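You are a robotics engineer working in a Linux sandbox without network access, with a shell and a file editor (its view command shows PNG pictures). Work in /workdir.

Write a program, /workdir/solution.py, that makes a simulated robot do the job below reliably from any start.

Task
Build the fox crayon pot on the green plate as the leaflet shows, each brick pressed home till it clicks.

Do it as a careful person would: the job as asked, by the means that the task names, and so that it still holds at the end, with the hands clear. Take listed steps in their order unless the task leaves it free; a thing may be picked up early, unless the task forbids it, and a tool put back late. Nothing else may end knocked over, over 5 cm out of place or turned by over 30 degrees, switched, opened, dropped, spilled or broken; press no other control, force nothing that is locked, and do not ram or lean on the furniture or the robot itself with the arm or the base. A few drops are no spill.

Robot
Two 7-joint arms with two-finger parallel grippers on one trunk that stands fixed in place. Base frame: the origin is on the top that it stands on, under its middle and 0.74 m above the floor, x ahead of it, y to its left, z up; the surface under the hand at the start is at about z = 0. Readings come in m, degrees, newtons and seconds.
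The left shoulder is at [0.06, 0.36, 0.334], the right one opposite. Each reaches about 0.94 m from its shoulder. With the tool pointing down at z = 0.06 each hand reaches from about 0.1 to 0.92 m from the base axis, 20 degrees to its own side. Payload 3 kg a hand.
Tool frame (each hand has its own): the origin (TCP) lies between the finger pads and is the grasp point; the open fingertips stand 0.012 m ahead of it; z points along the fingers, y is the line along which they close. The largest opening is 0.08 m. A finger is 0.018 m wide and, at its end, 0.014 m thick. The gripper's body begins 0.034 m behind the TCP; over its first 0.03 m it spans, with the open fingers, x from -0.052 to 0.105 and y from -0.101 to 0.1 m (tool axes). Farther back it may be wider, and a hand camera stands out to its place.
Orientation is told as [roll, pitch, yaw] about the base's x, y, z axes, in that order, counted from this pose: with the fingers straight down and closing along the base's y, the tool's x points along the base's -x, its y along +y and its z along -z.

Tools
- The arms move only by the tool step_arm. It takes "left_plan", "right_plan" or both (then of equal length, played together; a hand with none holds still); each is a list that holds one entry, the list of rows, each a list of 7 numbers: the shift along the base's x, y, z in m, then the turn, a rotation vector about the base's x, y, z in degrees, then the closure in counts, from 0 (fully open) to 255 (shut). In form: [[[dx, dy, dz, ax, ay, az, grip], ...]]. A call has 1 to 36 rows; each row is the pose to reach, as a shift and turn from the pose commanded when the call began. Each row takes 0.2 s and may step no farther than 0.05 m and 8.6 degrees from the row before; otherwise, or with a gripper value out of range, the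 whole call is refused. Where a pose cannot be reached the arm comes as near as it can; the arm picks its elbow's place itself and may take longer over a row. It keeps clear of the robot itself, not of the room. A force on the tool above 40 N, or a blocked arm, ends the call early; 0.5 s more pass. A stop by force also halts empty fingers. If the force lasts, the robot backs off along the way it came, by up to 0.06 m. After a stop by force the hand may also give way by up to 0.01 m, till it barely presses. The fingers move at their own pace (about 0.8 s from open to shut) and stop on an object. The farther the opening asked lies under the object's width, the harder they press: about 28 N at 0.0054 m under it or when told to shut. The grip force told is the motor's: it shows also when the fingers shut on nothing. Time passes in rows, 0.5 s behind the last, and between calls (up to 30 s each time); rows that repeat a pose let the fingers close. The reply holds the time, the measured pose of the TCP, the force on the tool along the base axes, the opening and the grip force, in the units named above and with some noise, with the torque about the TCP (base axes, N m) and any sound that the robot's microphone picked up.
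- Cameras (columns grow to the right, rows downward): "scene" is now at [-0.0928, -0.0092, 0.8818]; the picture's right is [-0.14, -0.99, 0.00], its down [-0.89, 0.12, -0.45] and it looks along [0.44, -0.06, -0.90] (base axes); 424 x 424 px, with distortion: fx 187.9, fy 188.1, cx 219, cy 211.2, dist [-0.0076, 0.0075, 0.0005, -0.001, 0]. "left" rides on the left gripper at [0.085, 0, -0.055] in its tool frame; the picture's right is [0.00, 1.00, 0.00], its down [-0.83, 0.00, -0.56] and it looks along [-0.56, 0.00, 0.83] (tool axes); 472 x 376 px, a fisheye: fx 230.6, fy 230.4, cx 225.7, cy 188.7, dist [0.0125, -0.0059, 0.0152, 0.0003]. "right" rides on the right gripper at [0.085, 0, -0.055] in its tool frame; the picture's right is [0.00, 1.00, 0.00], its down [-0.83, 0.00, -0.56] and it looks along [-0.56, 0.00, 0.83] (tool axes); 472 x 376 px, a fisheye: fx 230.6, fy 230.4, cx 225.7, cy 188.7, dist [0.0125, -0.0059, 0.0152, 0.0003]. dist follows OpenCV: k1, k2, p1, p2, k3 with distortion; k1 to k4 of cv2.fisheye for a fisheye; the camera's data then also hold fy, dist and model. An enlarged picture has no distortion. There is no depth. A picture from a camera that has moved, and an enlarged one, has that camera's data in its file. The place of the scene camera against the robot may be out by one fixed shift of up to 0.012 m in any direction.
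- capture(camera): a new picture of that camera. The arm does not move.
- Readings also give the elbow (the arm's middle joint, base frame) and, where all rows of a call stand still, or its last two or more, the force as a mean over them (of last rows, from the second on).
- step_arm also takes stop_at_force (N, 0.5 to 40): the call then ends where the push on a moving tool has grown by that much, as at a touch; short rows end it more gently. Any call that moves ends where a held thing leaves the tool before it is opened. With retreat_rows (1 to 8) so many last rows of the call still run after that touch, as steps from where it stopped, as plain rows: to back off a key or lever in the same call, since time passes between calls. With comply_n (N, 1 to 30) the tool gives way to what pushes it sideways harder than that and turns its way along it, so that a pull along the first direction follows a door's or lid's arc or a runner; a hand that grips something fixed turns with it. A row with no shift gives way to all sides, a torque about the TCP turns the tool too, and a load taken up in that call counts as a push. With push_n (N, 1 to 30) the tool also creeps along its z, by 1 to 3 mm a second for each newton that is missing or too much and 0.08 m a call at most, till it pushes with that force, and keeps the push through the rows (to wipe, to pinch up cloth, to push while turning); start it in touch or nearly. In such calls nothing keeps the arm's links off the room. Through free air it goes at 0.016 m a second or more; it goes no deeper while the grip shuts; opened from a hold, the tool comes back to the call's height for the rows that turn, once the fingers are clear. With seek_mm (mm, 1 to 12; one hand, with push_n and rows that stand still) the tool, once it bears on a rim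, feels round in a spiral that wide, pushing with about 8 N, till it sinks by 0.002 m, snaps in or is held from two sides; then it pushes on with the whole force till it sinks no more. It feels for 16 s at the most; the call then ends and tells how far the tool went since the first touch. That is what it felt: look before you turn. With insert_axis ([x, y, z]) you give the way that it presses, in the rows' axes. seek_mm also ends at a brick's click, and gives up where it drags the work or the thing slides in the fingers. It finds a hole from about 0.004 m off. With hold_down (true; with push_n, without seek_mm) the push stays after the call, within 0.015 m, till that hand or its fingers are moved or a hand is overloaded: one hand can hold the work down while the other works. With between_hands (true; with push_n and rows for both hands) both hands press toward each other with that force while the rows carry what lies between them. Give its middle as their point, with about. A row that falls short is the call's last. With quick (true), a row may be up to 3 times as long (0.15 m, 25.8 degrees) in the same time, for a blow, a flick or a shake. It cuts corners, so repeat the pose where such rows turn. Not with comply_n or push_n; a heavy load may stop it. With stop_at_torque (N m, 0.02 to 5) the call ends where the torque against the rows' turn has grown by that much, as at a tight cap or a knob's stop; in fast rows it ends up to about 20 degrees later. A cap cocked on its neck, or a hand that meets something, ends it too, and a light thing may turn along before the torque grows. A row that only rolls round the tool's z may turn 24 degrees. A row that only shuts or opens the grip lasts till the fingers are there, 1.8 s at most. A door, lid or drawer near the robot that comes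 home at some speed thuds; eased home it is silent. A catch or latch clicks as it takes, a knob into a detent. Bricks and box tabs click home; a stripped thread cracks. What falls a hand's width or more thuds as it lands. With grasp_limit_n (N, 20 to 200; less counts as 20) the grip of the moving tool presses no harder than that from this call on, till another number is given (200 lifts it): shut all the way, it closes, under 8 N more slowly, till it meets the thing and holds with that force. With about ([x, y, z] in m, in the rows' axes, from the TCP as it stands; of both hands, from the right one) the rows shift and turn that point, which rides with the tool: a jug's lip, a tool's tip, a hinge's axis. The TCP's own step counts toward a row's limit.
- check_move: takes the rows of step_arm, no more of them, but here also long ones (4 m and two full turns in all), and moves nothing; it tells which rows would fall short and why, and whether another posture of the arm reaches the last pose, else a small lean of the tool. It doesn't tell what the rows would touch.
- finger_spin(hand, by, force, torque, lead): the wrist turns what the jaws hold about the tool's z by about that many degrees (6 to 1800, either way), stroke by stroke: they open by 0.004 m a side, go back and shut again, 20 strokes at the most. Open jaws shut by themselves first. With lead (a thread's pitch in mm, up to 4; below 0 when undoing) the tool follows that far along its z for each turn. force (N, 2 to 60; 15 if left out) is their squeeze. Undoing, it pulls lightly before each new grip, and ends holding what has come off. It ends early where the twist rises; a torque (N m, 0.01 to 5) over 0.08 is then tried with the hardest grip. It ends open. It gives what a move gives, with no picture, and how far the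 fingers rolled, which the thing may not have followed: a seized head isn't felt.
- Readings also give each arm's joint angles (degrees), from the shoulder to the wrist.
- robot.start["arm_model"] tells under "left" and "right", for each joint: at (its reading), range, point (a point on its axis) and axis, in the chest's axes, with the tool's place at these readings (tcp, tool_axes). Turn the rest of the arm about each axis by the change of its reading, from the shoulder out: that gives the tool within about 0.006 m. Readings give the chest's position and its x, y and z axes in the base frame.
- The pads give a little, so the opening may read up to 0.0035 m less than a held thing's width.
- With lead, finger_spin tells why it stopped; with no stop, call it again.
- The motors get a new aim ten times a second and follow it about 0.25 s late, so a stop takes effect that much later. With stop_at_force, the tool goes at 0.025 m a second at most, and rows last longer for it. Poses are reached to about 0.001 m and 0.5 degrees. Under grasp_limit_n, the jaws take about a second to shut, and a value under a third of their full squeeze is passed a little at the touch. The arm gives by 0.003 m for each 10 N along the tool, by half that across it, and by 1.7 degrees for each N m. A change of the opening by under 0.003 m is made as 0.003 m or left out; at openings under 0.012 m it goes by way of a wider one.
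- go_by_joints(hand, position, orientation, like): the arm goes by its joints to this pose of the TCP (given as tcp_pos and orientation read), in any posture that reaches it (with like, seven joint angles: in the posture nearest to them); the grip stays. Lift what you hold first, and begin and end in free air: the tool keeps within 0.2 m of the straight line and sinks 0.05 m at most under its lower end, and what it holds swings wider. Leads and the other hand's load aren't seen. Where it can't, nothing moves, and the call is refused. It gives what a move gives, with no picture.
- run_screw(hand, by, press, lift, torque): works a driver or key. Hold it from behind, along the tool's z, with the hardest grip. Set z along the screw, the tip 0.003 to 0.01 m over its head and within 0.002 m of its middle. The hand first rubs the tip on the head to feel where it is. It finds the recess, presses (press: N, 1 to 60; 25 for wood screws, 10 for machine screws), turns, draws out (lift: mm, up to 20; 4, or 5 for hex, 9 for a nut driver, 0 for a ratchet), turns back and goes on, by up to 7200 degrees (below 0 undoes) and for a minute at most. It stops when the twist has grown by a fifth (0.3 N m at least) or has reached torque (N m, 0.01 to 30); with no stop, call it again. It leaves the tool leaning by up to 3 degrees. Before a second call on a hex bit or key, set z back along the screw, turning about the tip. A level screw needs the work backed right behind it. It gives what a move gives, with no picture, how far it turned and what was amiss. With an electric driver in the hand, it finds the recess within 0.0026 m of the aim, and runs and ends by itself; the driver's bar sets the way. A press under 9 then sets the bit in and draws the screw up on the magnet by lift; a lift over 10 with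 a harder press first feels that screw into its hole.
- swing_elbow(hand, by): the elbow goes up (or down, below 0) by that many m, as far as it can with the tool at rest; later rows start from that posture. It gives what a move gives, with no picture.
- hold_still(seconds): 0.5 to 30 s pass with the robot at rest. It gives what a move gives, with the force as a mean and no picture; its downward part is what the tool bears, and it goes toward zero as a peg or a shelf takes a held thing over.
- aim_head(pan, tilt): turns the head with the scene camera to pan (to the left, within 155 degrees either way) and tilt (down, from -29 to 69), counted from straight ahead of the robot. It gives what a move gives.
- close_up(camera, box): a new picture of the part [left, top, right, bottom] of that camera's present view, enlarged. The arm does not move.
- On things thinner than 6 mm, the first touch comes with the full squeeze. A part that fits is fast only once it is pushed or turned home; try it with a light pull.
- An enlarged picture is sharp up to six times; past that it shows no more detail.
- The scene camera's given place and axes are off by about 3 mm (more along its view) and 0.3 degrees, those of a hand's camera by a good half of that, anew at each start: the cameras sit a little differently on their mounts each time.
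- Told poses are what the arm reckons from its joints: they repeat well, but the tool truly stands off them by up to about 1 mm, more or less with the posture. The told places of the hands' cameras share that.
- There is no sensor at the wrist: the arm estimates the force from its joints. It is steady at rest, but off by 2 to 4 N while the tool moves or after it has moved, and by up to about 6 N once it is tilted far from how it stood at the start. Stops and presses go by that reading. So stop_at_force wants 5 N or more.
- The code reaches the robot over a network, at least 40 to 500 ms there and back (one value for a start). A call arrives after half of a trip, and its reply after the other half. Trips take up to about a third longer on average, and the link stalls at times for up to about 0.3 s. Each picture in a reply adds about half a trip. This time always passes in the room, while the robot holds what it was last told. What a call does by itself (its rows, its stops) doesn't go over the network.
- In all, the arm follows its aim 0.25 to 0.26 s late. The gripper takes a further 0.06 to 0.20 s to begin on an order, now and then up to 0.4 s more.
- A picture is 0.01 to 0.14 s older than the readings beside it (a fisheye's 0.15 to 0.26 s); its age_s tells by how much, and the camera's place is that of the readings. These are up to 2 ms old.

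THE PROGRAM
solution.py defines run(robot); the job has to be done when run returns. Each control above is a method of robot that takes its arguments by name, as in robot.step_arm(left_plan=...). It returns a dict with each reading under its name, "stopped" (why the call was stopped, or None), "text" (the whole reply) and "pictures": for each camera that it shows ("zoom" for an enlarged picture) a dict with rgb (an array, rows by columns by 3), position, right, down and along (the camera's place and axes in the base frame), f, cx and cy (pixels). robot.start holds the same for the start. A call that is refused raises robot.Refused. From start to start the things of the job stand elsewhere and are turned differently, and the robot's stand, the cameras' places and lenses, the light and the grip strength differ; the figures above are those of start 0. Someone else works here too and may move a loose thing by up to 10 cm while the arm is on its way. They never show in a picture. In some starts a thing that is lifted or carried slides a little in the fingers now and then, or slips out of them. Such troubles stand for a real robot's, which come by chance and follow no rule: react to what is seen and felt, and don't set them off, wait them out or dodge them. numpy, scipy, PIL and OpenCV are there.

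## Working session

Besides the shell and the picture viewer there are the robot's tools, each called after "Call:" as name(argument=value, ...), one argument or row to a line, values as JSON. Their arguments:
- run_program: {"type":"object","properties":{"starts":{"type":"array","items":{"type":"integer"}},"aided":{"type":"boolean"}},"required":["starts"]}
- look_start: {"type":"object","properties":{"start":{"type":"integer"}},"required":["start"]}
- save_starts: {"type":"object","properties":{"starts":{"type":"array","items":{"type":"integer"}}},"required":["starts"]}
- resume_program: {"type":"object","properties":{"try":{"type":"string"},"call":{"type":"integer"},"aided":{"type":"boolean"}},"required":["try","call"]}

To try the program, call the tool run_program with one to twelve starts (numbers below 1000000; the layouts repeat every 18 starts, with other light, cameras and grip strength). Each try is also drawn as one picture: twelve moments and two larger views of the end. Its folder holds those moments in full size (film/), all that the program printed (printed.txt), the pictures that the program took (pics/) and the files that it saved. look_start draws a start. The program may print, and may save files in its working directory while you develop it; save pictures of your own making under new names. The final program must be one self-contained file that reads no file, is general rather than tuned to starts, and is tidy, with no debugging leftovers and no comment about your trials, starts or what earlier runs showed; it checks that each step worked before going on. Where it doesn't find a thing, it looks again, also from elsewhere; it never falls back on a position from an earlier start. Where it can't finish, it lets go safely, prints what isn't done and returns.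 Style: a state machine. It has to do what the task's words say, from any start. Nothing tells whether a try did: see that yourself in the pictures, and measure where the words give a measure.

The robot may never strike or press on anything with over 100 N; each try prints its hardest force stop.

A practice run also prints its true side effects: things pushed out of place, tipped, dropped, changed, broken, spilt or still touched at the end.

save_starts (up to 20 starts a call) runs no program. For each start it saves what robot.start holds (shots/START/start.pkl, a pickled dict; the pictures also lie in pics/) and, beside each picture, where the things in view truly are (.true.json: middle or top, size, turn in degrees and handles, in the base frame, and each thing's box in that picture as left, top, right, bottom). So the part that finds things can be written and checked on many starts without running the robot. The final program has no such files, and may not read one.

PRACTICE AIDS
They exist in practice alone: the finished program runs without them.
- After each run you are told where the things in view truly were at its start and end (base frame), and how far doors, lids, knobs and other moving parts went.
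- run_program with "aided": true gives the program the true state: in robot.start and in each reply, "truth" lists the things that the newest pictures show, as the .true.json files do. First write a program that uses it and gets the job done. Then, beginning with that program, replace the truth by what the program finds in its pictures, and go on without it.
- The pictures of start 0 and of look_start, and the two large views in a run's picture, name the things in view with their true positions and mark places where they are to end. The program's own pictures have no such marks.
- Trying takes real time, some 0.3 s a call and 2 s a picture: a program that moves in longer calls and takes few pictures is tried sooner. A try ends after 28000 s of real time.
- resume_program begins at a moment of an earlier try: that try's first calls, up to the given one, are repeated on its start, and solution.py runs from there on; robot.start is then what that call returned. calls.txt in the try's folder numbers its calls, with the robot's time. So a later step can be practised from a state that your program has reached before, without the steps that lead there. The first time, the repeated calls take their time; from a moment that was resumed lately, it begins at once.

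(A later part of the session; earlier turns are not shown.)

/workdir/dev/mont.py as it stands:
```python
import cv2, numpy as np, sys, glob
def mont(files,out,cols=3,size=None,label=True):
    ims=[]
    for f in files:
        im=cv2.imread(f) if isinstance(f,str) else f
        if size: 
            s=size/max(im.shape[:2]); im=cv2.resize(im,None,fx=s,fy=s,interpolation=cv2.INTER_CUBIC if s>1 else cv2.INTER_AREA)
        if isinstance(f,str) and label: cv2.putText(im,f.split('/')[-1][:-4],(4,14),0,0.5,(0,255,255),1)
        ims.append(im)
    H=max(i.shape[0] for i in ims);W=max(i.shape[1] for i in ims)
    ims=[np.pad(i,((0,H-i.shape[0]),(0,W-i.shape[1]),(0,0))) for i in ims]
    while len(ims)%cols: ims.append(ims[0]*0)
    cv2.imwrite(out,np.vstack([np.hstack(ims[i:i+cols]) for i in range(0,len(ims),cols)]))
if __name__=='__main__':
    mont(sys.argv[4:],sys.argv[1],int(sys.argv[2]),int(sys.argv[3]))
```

```bash
cd /workdir; cat runs/006_start4/log.txt | cut -c1-200; python3 dev/mont.py pics/m.png 2 944 runs/006_start4/a0.jpg runs/006_start4/end.jpg
```

```text
plate (390.46 -10.14 -1.12) yaw -1.11 tilt(-0.38 0.09)
pick (318.15 -213.99 5.36) yaw 90.18 tilt(-0.13 -0.42) (np.float64(0.9363294215980117), np.float64(0.8557303359172568))
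closed t 12.9 [0.3182, -0.2143, 0.025] [-0.1, 0.3, 90.2] F [0.6, 0.6, 0.4] w 0.0308 41.3  []
OFF (0, 0.0015)
   held (-0.60 -0.45 -19.63) yaw -0.00 tilt(-0.62 -0.01) [0.87 0.88] work (390.76 -9.28 -0.70) yaw -1.06 tilt(-0.19 -0.35) [0.84 0.83]
   rel (-1.46 -0.67 6.58) yaw -0.15 tilt(0.33 -0.09)
   nudge t 18.4 [0.3868, -0.0405, 0.0307] [-0.6, 0.1, 88.8] F [-1.2, 1.4, 1.8] w 0.0308 41.1  []
   held (-0.33 -1.01 -19.65) yaw 0.02 tilt(-0.65 -0.07) [0.92 0.86] work (391.16 -9.43 -0.16) yaw -1.09 tilt(-0.06 -0.26) [0.83 0.84]
   rel (0.54 2.54 4.97) yaw -0.08 tilt(-0.29 0.48)
   nudge t 19.4 [0.3884, -0.0414, 0.0302] [-0.1, 0.6, 89.3] F [1.1, 0.8, 2.0] w 0.0308 41.0  []
   held (-0.30 -1.01 -19.28) yaw -0.00 tilt(-0.63 -0.07) [0.91 0.87] work (391.26 -9.32 -0.22) yaw -1.08 tilt(-0.13 -0.24) [0.82 0.84]
   rel (-0.58 1.18 4.90) yaw 0.37 tilt(0.22 -0.09)
   nudge t 20.5 [0.3884, -0.0405, 0.0315] [-0.1, 0.1, 88.8] F [-1.7, 0.0, 2.0] w 0.0308 41.1  []
   held (-0.22 -0.76 -19.51) yaw -0.01 tilt(-0.62 -0.09) [0.91 0.86] work (390.99 -9.24 -0.39) yaw -1.07 tilt(-0.08 -0.26) [0.82 0.84]
   rel (0.50 1.20 6.13) yaw -0.14 tilt(-0.26 -0.06)
   nudge t 21.5 [0.3882, -0.0409, 0.0299] [-0.1, 0.6, 88.8] F [0.5, 1.1, 1.5] w 0.0308 41.3  []
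down t 22.3 [0.3883, -0.0408, 0.0296] [-0.2, 0.5, 88.8] F [-0.1, 0.9, 2.9] w 0.0308 40.9  []
down t 23.1 [0.3883, -0.0408, 0.0296] [-0.2, 0.5, 88.8] F [0.0, 1.0, 3.4] w 0.0308 41.3  []
down t 23.9 [0.3884, -0.0406, 0.0295] [-0.3, 0.4, 88.8] F [-0.8, -0.3, 7.6] w 0.0308 41.4  []
down t 24.7 [0.3887, -0.0404, 0.0295] [-0.4, 0.3, 88.9] F [-0.8, -0.3, 10.6] w 0.0308 41.0  []
down t 25.4 [0.3886, -0.0405, 0.0294] [-0.5, 0.3, 88.9] F [-0.1, -0.2, 10.5] w 0.0308 40.6  []
down t 26.2 [0.3886, -0.0404, 0.0295] [-0.5, 0.2, 88.8] F [-1.0, 0.3, 12.7] w 0.0308 41.4  []
down t 27.0 [0.3886, -0.0403, 0.0295] [-0.4, 0.4, 88.9] F [-2.5, -0.8, 16.8] w 0.0308 40.6  []
   held (-0.22 -0.73 -19.43) yaw -0.03 tilt(-0.86 0.09) [0.91 0.88] work (391.47 -8.69 -0.34) yaw -1.08 tilt(-0.08 -0.30) [0.82 0.83]
   rel (0.05 1.40 4.19) yaw -0.04 tilt(-0.16 0.42)
OFF (0, 0.001)
   held (-0.21 -0.54 -19.07) yaw 0.07 tilt(-0.95 0.04) [0.91 0.88] work (391.32 -9.01 -0.08) yaw -1.14 tilt(-0.08 -0.27) [0.8  0.84]
   rel (-0.75 2.29 4.88) yaw 0.00 tilt(0.02 0.06)
   nudge t 29.1 [0.3898, -0.0403, 0.0308] [-0.1, 0.6, 88.8] F [-0.4, 1.1, 0.6] w 0.0308 40.5  []
   held (-0.14 -0.61 -19.19) yaw 0.03 tilt(-0.89 0.12) [0.9  0.87] work (391.33 -8.99 -0.30) yaw -1.12 tilt(-0.12 -0.28) [0.84 0.84]
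   rel (0.38 0.25 5.67) yaw -0.05 tilt(-0.01 0.10)
   nudge t 30.2 [0.3885, -0.0401, 0.0307] [-0.1, 0.6, 88.8] F [0.2, 0.0, -0.2] w 0.0308 40.9  []
   held (-0.36 -0.71 -19.14) yaw 0.05 tilt(-0.86 0.12) [0.88 0.88] work (391.33 -8.93 -0.30) yaw -1.11 tilt(-0.09 -0.26) [0.81 0.84]
   rel (0.28 1.46 5.62) yaw -0.04 tilt(0.00 0.13)
   nudge t 31.3 [0.3895, -0.0414, 0.0307] [-0.1, 0.6, 88.8] F [2.0, 1.8, 1.1] w 0.0308 40.9  []
   held (0.54 -0.10 -19.30) yaw 0.04 tilt(-0.86 0.11) [0.93 0.88] work (390.41 -8.16 -0.44) yaw -1.11 tilt(-0.10 -0.28) [0.83 0.83]
   rel (-0.86 0.11 5.59) yaw -0.04 tilt(0.01 0.12)
   nudge t 32.5 [0.3888, -0.0402, 0.0298] [0.4, 0.7, 88.8] F [0.7, -0.2, 1.2] w 0.0308 40.9  []
down t 33.3 [0.3886, -0.0401, 0.0298] [0.4, 0.7, 88.8] F [0.6, -0.4, 1.1] w 0.0308 40.8  []
down t 34.0 [0.3888, -0.04, 0.0297] [0.3, 0.6, 88.8] F [1.0, 0.3, 3.4] w 0.0308 41.2  []
down t 34.8 [0.3889, -0.0398, 0.0297] [0.2, 0.5, 88.9] F [-0.2, -0.9, 6.4] w 0.0308 40.4  []
down t 35.6 [0.3888, -0.0397, 0.0296] [0.1, 0.5, 88.8] F [0.7, -2.5, 8.7] w 0.0308 41.3  []
down t 36.4 [0.389, -0.039, 0.0293] [0.1, 0.4, 88.8] F [-2.3, 0.1, 12.5] w 0.0308 41.4  []
down t 37.2 [0.3889, -0.0391, 0.0292] [-0.1, 0.4, 88.8] F [-2.2, -0.8, 15.3] w 0.0308 40.5  []
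   held (-0.36 -0.78 -19.03) yaw 0.04 tilt(-0.84 0.05) [0.85 0.86] work (391.74 -8.18 -0.26) yaw -1.08 tilt(-0.11 -0.32) [0.83 0.83]
   rel (0.60 1.42 4.22) yaw -0.09 tilt(-0.12 0.05)
OFF (0, 0.0006)
   held (-0.33 -0.75 -19.00) yaw 0.05 tilt(-0.77 0.18) [0.91 0.87] work (391.36 -8.34 0.10) yaw -1.09 tilt(-0.09 -0.25) [0.78 0.84]
   rel (-0.53 2.01 4.94) yaw -0.06 tilt(0.18 -0.30)
   nudge t 39.3 [0.3897, -0.0393, 0.0311] [-0.1, 0.2, 89.3] F [-0.1, 0.1, -1.0] w 0.0308 40.9  []
   held (-0.48 -0.93 -19.48) yaw 0.04 tilt(-0.81 0.15) [0.91 0.87] work (391.38 -8.41 -0.42) yaw -1.09 tilt(-0.11 -0.26) [0.84 0.83]
   rel (0.59 0.11 5.79) yaw 0.44 tilt(-0.35 0.15)
   nudge t 40.4 [0.3899, -0.04, 0.0309] [-0.1, 0.6, 88.8] F [-0.3, 0.8, 2.7] w 0.0308 40.8  []
   held (-0.25 -0.84 -19.20) yaw 0.03 tilt(-0.76 0.14) [0.91 0.87] work (391.46 -8.12 -0.31) yaw -1.09 tilt(-0.12 -0.27) [0.82 0.83]
   rel (-0.30 0.06 5.76) yaw -0.08 tilt(0.11 0.13)
   nudge t 41.4 [0.3888, -0.0403, 0.031] [0.4, 0.7, 88.8] F [-0.1, 1.7, 2.0] w 0.0308 41.2  []
   held (-0.20 -0.80 -19.32) yaw 0.01 tilt(-0.81 0.21) [0.9  0.87] work (391.08 -8.26 -0.23) yaw -1.05 tilt(-0.10 -0.27) [0.82 0.83]
   rel (-0.46 1.01 5.66) yaw -0.14 tilt(0.16 -0.28)
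   nudge t 42.4 [0.3884, -0.0389, 0.0298] [-0.1, 0.6, 88.8] F [-0.9, 0.6, 1.6] w 0.0308 40.9  []
down t 43.2 [0.3894, -0.0387, 0.0295] [-0.2, 0.5, 88.8] F [-1.0, 1.7, 2.8] w 0.0308 41.2  []
down t 44.0 [0.3896, -0.0391, 0.0294] [-0.1, 0.5, 88.9] F [-0.8, 2.8, 5.4] w 0.0308 42.0  []
down t 44.8 [0.3893, -0.0391, 0.0294] [-0.2, 0.5, 88.8] F [-0.3, -0.2, 7.2] w 0.0308 41.0  []
down t 45.6 [0.3895, -0.0389, 0.0294] [-0.1, 0.5, 88.9] F [-0.6, -1.2, 9.1] w 0.0308 41.5  []
down t 46.4 [0.3895, -0.0387, 0.0294] [-0.2, 0.4, 88.9] F [0.8, 0.0, 11.7] w 0.0308 40.9  []
down t 47.1 [0.3894, -0.0387, 0.0294] [-0.2, 0.2, 88.9] F [0.1, 1.6, 14.9] w 0.0308 41.0  []
   held (-0.48 -0.81 -19.27) yaw -0.00 tilt(-0.55 0.13) [0.91 0.86] work (391.53 -8.02 -0.30) yaw -1.04 tilt(-0.13 -0.33) [0.83 0.83]
   rel (0.80 0.68 4.21) yaw -0.06 tilt(-0.02 0.21)
OFF (0, 0.0003)
   held (-0.46 -0.63 -18.91) yaw -0.00 tilt(-0.39 0.15) [0.89 0.85] work (390.99 -8.79 -0.05) yaw -1.08 tilt(-0.10 -0.27) [0.81 0.83]
   rel (0.69 0.63 5.00) yaw -0.03 tilt(0.38 0.16)
   nudge t 49.3 [0.3892, -0.0406, 0.0314] [-0.1, 0.0, 88.9] F [-0.1, 1.8, 0.8] w 0.0308 41.0  []
   held (-0.41 -0.84 -19.20) yaw -0.02 tilt(-0.45 0.12) [0.9  0.85] work (390.69 -9.00 -0.40) yaw -1.08 tilt(-0.08 -0.25) [0.81 0.84]
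   rel (0.02 0.00 6.34) yaw -0.04 tilt(-0.20 0.14)
   nudge t 50.3 [0.3893, -0.0409, 0.0301] [0.4, 0.0, 88.8] F [0.4, -0.2, 1.9] w 0.0308 40.9  []
   held (-0.29 -0.99 -19.10) yaw 0.06 tilt(-0.36 0.08) [0.89 0.85] work (390.72 -9.00 -0.23) yaw -1.05 tilt(-0.10 -0.30) [0.83 0.83]
   rel (-0.15 -0.04 4.99) yaw -0.09 tilt(-0.06 -0.41)
   nudge t 51.4 [0.3887, -0.0394, 0.03] [-0.1, 0.5, 88.9] F [1.2, -0.1, 0.8] w 0.0308 40.9  []
   held (-0.40 -1.25 -18.87) yaw 0.01 tilt(-0.41 0.13) [0.91 0.86] work (391.09 -9.23 -0.06) yaw -1.07 tilt(-0.09 -0.31) [0.88 0.84]
   rel (1.28 0.52 4.96) yaw -0.01 tilt(0.40 0.15)
   nudge t 52.5 [0.3888, -0.041, 0.0297] [-0.1, 0.0, 88.9] F [1.4, 1.5, 0.6] w 0.0308 41.1  []
down t 53.2 [0.3888, -0.0413, 0.0289] [-0.1, 0.0, 88.9] F [1.3, 2.1, 1.1] w 0.0308 41.0  []
down t 54.0 [0.3888, -0.0413, 0.0289] [-0.1, 0.0, 88.9] F [1.4, 2.2, 1.3] w 0.0308 41.2  []
down t 54.8 [0.3888, -0.0413, 0.0286] [-0.1, 0.0, 88.9] F [0.4, 1.2, 4.4] w 0.0308 40.7  []
down t 55.6 [0.3889, -0.0412, 0.0285] [-0.1, 0.0, 88.9] F [-0.3, 0.5, 7.3] w 0.0308 41.4  []
down t 56.4 [0.3891, -0.0411, 0.0284] [-0.1, 0.0, 88.9] F [-0.8, -0.2, 10.3] w 0.0308 41.2  []
down t 57.2 [0.3892, -0.0407, 0.0283] [-0.1, 0.0, 88.9] F [-1.6, -0.8, 13.1] w 0.0308 41.2  []
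down t 58.0 [0.3893, -0.0407, 0.0282] [-0.1, -0.1, 88.9] F [-2.6, 0.7, 15.5] w 0.0308 41.4  []
   held (-0.25 -0.97 -19.43) yaw 0.04 tilt(-0.36 0.07) [0.92 0.87] work (390.93 -8.92 -0.49) yaw -1.07 tilt(-0.10 -0.29) [0.79 0.82]
   rel (0.03 0.01 3.02) yaw 0.01 tilt(-0.17 0.07)
OFF (0, 0)
   held (-0.09 -0.88 -19.47) yaw 0.01 tilt(-0.41 0.08) [0.92 0.87] work (389.62 -9.11 1.27) yaw -1.26 tilt(0.14 -0.64) [0.69 0.63]
   rel (-0.91 -0.60 4.23) yaw 0.17 tilt(0.33 0.33)
   nudge t 60.1 [0.3886, -0.0407, 0.0318] [0.5, -0.4, 88.9] F [1.1, 0.3, -0.6] w 0.0308 41.1  []
   held (-0.24 -0.88 -19.30) yaw -0.01 tilt(-0.35 0.12) [0.92 0.87] work (389.28 -7.59 2.45) yaw -1.34 tilt(0.61 -1.18) [0.7  0.64]
   rel (-1.01 -0.70 4.32) yaw 0.24 tilt(0.42 0.26)
   nudge t 61.1 [0.3875, -0.0399, 0.0328] [0.5, -0.9, 88.9] F [2.0, 0.4, -0.6] w 0.0308 41.0  []
   held (-0.27 -1.04 -19.33) yaw 0.02 tilt(-0.35 0.07) [0.92 0.88] work (388.36 -6.62 3.74) yaw -1.27 tilt(0.66 -1.65) [0.71 0.64]
   rel (-0.96 -0.63 4.27) yaw 0.20 tilt(0.39 0.27)
   nudge t 62.2 [0.3876, -0.0393, 0.0336] [1.1, -1.3, 88.4] F [0.8, 0.1, 0.9] w 0.0308 41.0  []
   held (-0.15 -0.78 -19.03) yaw -0.02 tilt(-0.35 0.11) [0.91 0.87] work (388.77 -6.82 5.98) yaw -1.61 tilt(1.06 -1.53) [0.78 0.83]
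   rel (0.02 0.00 3.03) yaw 0.01 tilt(-0.15 0.11)
   nudge t 63.3 [0.3875, -0.039, 0.0363] [1.1, -1.3, 88.4] F [0.4, 0.0, -1.8] w 0.0308 41.4  []
down t 64.2 [0.3872, -0.0392, 0.0345] [1.1, -1.3, 88.4] F [0.3, 0.0, 0.9] w 0.0308 41.1  []
down t 65.0 [0.3872, -0.0391, 0.0341] [1.1, -1.3, 88.4] F [-0.4, 0.1, 2.3] w 0.0308 41.4  []
down t 65.8 [0.3874, -0.0389, 0.0328] [1.1, -1.3, 88.4] F [-0.3, -0.6, 3.5] w 0.0308 41.5  []
down t 66.6 [0.3875, -0.0389, 0.0327] [1.1, -1.3, 88.4] F [-0.3, -0.4, 3.6] w 0.0308 41.1  []
down t 67.4 [0.3873, -0.039, 0.0315] [1.1, -1.3, 88.4] F [-1.2, 1.6, 1.4] w 0.0308 40.8  []
down t 68.2 [0.3873, -0.0392, 0.0302] [1.1, -1.3, 88.4] F [-1.6, 1.2, 0.8] w 0.0308 41.0  []
down t 69.0 [0.3872, -0.0392, 0.0292] [1.0, -1.3, 88.4] F [-0.7, 2.4, 0.8] w 0.0308 41.3  []
down t 69.8 [0.3874, -0.0391, 0.0283] [1.0, -1.2, 88.4] F [-0.4, 2.0, 2.6] w 0.0308 40.8  []
   held (-0.19 -0.77 -19.14) yaw 0.05 tilt(-0.36 0.09) [0.91 0.87] work (386.20 -8.89 4.67) yaw -0.48 tilt(1.79 -2.02) [0.67 0.4 ]
   rel (2.18 -1.75 -0.82) yaw -1.03 tilt(0.43 0.93)
press t 70.8 [0.3874, -0.0391, 0.0282] [1.1, -1.2, 88.4] F [-0.9, 1.9, 4.7] w 0.0308 41.3  []
press t 71.6 [0.3874, -0.039, 0.0281] [1.0, -1.1, 88.4] F [-1.7, 1.3, 7.4] w 0.0308 41.7  []
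press t 72.4 [0.3874, -0.039, 0.0281] [1.0, -1.0, 88.4] F [-2.4, 0.6, 10.1] w 0.0308 41.4  []
press t 73.2 [0.3875, -0.0389, 0.0279] [1.0, -1.0, 88.4] F [-3.1, 0.3, 12.6] w 0.0308 41.3  []
press t 74.0 [0.3878, -0.0386, 0.028] [1.0, -1.0, 88.4] F [-3.6, -0.2, 16.0] w 0.0308 40.5  []
press t 74.7 [0.388, -0.0385, 0.0276] [1.0, -1.1, 88.4] F [-3.9, -1.9, 18.6] w 0.0308 41.1  []
press t 75.5 [0.388, -0.0385, 0.0276] [1.0, -1.1, 88.4] F [-3.6, -1.5, 17.9] w 0.0308 41.1  []
press t 76.3 [0.3882, -0.0384, 0.0262] [1.0, -1.2, 88.4] F [-4.0, -1.1, 18.7] w 0.0308 40.5  []
   held (-0.57 -0.70 -19.24) yaw 0.00 tilt(-0.25 0.13) [0.91 0.84] work (387.31 -7.62 4.57) yaw 0.08 tilt(2.31 -3.01) [0.77 0.43]
   rel (1.21 -1.11 -2.35) yaw -1.62 tilt(1.54 1.48)
 t 78.6 [0.3883, -0.0387, 0.0261] [1.0, -1.2, 88.4] F [2.0, 1.3, 1.2] w 0.0448 0.1  []
 t 79.6 [0.3874, -0.0392, 0.0703] [1.0, -1.2, 88.4] F [-1.3, 1.3, 0.6] w 0.0448 0.1  []
```

View /workdir/pics/m.png

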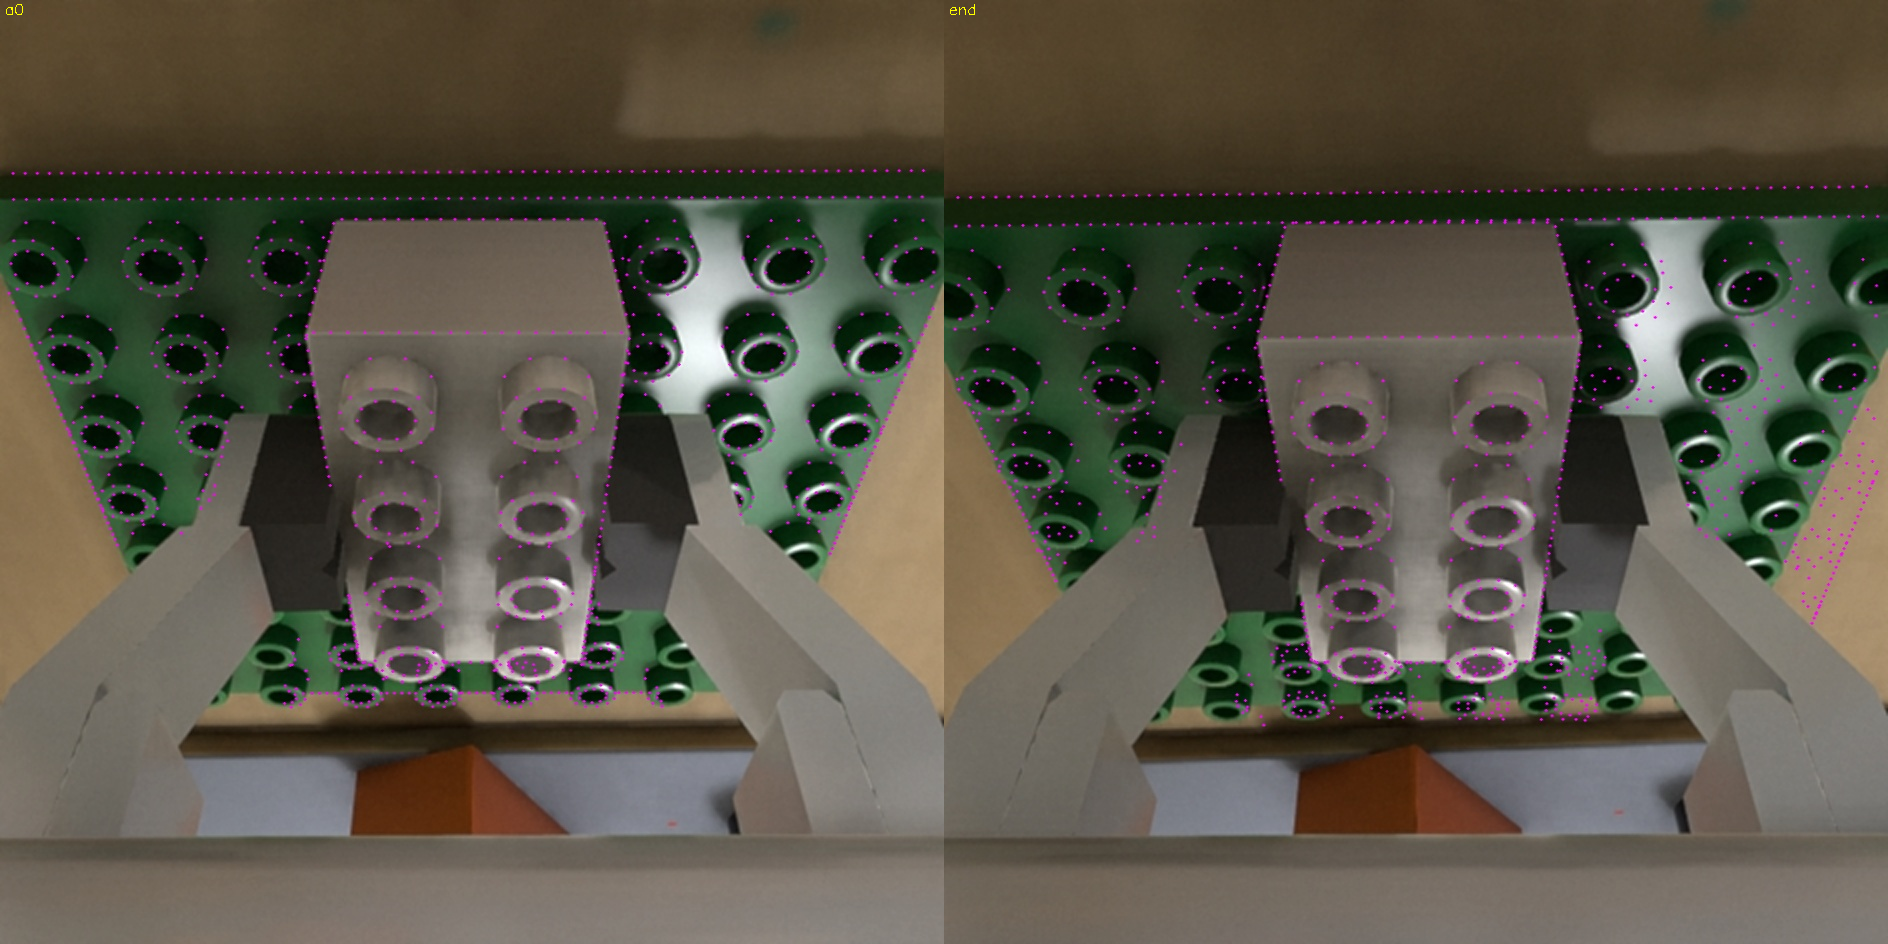

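```bash
cd /workdir; ls; ls dev runs; cat dev/mk.sh; cat dev/p1_geometry.py
```

```text
dev
pics
runs
shots
solution.py
start0
dev:
e1.py
e2.py
e3.py
e4.py
e5.py
lib0.py
mk.sh
mont.py
p1_geometry.py
p2_fit.py
p3_find.py
p4_arm.py
t.py
x1.py
xlib.py

runs:
002_start1
003_start4
004_start4
005_start0
005_start1
005_start2
005_start3
005_start4
005_start5
005_start6
005_start7
006_start4
#!/bin/bash
# mk.sh exp.py : parts 1-4 + xlib + experiment
cd /workdir/dev; cat p1_*.py p2_*.py p3_*.py p4_*.py xlib.py $1 > ../solution.py
import cv2
import numpy as np
from scipy.spatial.transform import Rotation

# ---------------------------------------------------------------- geometry

PITCH = 0.016
BRICK_H = 0.0192
PLATE_H = 0.0064
STUD_H = 0.0042
STUD_R = 0.00463
BORE_R = 0.00287
PLAY = 0.00015
SLOPE_LIP = 0.004
MAT_H = 0.006
UP = np.array([0.0, 0.0, 1.0])


def pose(position=(0, 0, 0), yaw=0.0, turn=None):
    """A 4 x 4 pose from a place and either a yaw (degrees) or a rotation matrix."""
    out = np.eye(4)
    out[:3, :3] = rotation([0, 0, yaw]) if turn is None else turn
    out[:3, 3] = position
    return out


def rotation(vector):
    return Rotation.from_rotvec(np.asarray(vector, float), degrees=True).as_matrix()


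def turn_between(start, end):
    """The rotation vector (degrees, base axes) that takes one pose to another."""
    return Rotation.from_matrix(end[:3, :3] @ start[:3, :3].T).as_rotvec(degrees=True)


def moved(frame, shift=(0, 0, 0), turn=(0, 0, 0)):
    """The pose shifted along, and turned on the spot about, the base's axes."""
    return pose(frame[:3, 3] + shift, turn=rotation(turn) @ frame[:3, :3])


def apply(frame, points):
    return np.asarray(points, float) @ frame[:3, :3].T + frame[:3, 3]


def yaw_of(frame):
    return np.degrees(np.arctan2(frame[1, 0], frame[0, 0]))


def tilt_of(frame):
    return np.degrees(np.arccos(np.clip(frame[2, 2], -1, 1)))


def wrap(angle, period=360.0):
    return (angle + period / 2) % period - period / 2


def unit(vectors):
    return vectors / (np.linalg.norm(vectors, axis=-1, keepdims=True) + 1e-12)


def box_planes(low, high):
    """Half-spaces n . p <= d of a box, as rows [n, d]."""
    return np.vstack([np.c_[np.eye(3), high], np.c_[-np.eye(3), -np.asarray(low, float)]])


def moved_planes(frame, planes):
    normals = planes[:, :3] @ frame[:3, :3].T
    return np.c_[normals, planes[:, 3] + normals @ frame[:3, 3]]


def behind_solids(points, eye, solids):
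    """Which points have a convex solid between them and the eye."""
    hidden = np.zeros(len(points), bool)
    rays = unit(eye - points)
    for planes in solids:
        room = planes[:, 3] - 0.00015 - points @ planes[:, :3].T
        rate = rays @ planes[:, :3].T + 1e-12
        reach = room / rate
        enter = np.where(rate < 0, reach, 0).max(1)
        leave = np.where(rate > 0, reach, np.linalg.norm(eye - points, axis=1)[:, None]).min(1)
        hidden |= np.maximum(enter, 0) < leave
    return hidden


def behind_studs(points, eye, studs):
    """Which points have an upright stud between them and an eye above."""
    if len(studs) == 0:
        return np.zeros(len(points), bool)
    rays = unit(eye - points)
    rise = np.maximum(rays[:, 2:], 1e-3)
    low = np.maximum((studs[:, 2] - points[:, 2:]) / rise, 0)
    high = (studs[:, 2] + STUD_H - 0.0002 - points[:, 2:]) / rise
    dx, dy = studs[:, 0] - points[:, :1], studs[:, 1] - points[:, 1:2]
    flat = (rays[:, :2] ** 2).sum(1, keepdims=True) + 1e-9
    nearest = np.clip((dx * rays[:, :1] + dy * rays[:, 1:2]) / flat, low, high)
    miss = np.hypot(dx - nearest * rays[:, :1], dy - nearest * rays[:, 1:2])
    return ((high > low) & (miss < STUD_R - 0.0002)).any(1)


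def line_samples(start, end, spacing=0.0016):
    start, end = np.asarray(start, float), np.asarray(end, float)
    count = max(2, int(np.linalg.norm(end - start) / spacing))
    points = start + (np.arange(count)[:, None] + 0.5) / count * (end - start)
    return np.c_[points, np.tile(unit(end - start), (count, 1))]


def circle_samples(centre, radius, count):
    angles = (np.arange(count) + 0.5) * 2 * np.pi / count
    cos, sin, zero = np.cos(angles), np.sin(angles), np.zeros(count)
    return np.c_[centre + radius * np.c_[cos, sin, zero], -sin, cos, zero]


class Shape:
    """Edges (rows of place and direction), convex solids and studs of a rigid thing."""

    def __init__(self, edges, solids, studs, drums=(), half=(0.0, 0.0)):
        self.body_edges = edges
        self.solids = solids
        self.studs = np.asarray(studs, float).reshape(-1, 3)
        self.drums = list(drums)
        self.half = np.asarray(half)
        rings = [circle_samples(stud + [0, 0, height], radius, count) for stud in self.studs
                 for height, radius, count in ((STUD_H, STUD_R, 12), (STUD_H, BORE_R, 10), (0, STUD_R, 8))]
        self.edges = np.vstack([edges] + rings)
        self.on_stud = np.arange(len(self.edges)) >= len(edges)

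    def outline(self, frame, eye, screens=()):
        """The edges that an eye sees of the shape in this pose, in the shape's own axes."""
        inverse = np.linalg.inv(frame)
        eye = apply(inverse, eye)
        edges = [self.edges]
        for foot in self.drums:
            sight = eye[:2] - foot[:2]
            if np.linalg.norm(sight) > 2 * PITCH:
                side = np.arccos((PITCH - PLAY) / np.linalg.norm(sight))
                for angle in np.arctan2(sight[1], sight[0]) + np.array([-side, side]):
                    start = foot + (PITCH - PLAY) * np.array([np.cos(angle), np.sin(angle), 0])
                    edges.append(line_samples(start, start + BRICK_H * UP))
        edges = np.vstack(edges)
        on_stud = np.r_[self.on_stud, np.zeros(len(edges) - len(self.edges), bool)]
        solids = self.solids + [moved_planes(inverse, planes) for planes in screens]
        shown = np.flatnonzero(~behind_solids(edges[:, :3], eye, solids))
        shown = shown[~behind_studs(edges[shown, :3], eye, self.studs)]
        return edges[shown], on_stud[shown]


def stud_grid(columns, rows, height):
    return [((i - (columns - 1) / 2) * PITCH, (j - (rows - 1) / 2) * PITCH, height)
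            for i in range(columns) for j in range(rows)]


def prism(profile, half_width):
    """Edges and half-spaces of an anticlockwise x-z profile drawn out along y."""
    edges, planes = [], [[0, 1, 0, half_width], [0, -1, 0, half_width]]
    for (x0, z0), (x1, z1) in zip(profile, profile[1:] + profile[:1]):
        edges.append(line_samples((x0, -half_width, z0), (x0, half_width, z0)))
        edges += [line_samples((x0, y, z0), (x1, y, z1)) for y in (-half_width, half_width)]
        normal = unit(np.array([z1 - z0, 0, x0 - x1]))
        planes.append([*normal, normal @ (x0, 0, z0)])
    return np.vstack(edges), [np.array(planes)]


def block_shape(columns, rows, height):
    x, y = columns * PITCH / 2 - PLAY, rows * PITCH / 2 - PLAY
    return Shape(*prism([(-x, 0), (x, 0), (x, height), (-x, height)], y),
                 stud_grid(columns, rows, height), half=(x, y))


def slope_shape():
    """The studs stand on the -x half and the roof falls toward +x."""
    x = PITCH - PLAY
    profile = [(-x, 0), (x, 0), (x, SLOPE_LIP), (0, BRICK_H), (-x, BRICK_H)]
    return Shape(*prism(profile, x), stud_grid(2, 2, BRICK_H)[:2], half=(x, x))


def round_shape():
    radius = PITCH - PLAY
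    edges = np.vstack([circle_samples(height * UP, radius, 60) for height in (0, BRICK_H)])
    walls = circle_samples(np.zeros(3), 1.0, 30)[:, :3]
    planes = np.vstack([np.c_[walls, np.full(30, radius)], [[0, 0, 1, BRICK_H], [0, 0, -1, 0]]])
    return Shape(edges, [planes], stud_grid(2, 2, BRICK_H), [np.zeros(3)], (radius, radius))


def joined(parts):
    """One shape from (shape, pose) pairs, without the studs that other parts cover."""
    edges = [np.c_[apply(frame, shape.body_edges[:, :3]), shape.body_edges[:, 3:] @ frame[:3, :3].T]
             for shape, frame in parts]
    solids = [moved_planes(frame, planes) for shape, frame in parts for planes in shape.solids]
    studs = np.vstack([apply(frame, shape.studs) for shape, frame in parts])
    covered = np.any([((studs + 0.002 * UP) @ planes[:, :3].T < planes[:, 3]).all(1) for planes in solids], 0)
    drums = [apply(frame, foot) for shape, frame in parts for foot in shape.drums]
    return Shape(np.vstack(edges), solids, studs[~covered], drums, parts[0][0].half)


SHAPES = {"long": block_shape(4, 2, BRICK_H), "square": block_shape(2, 2, BRICK_H),
          "round": round_shape(), "slope": slope_shape(), "plate": block_shape(8, 8, PLATE_H)}
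```

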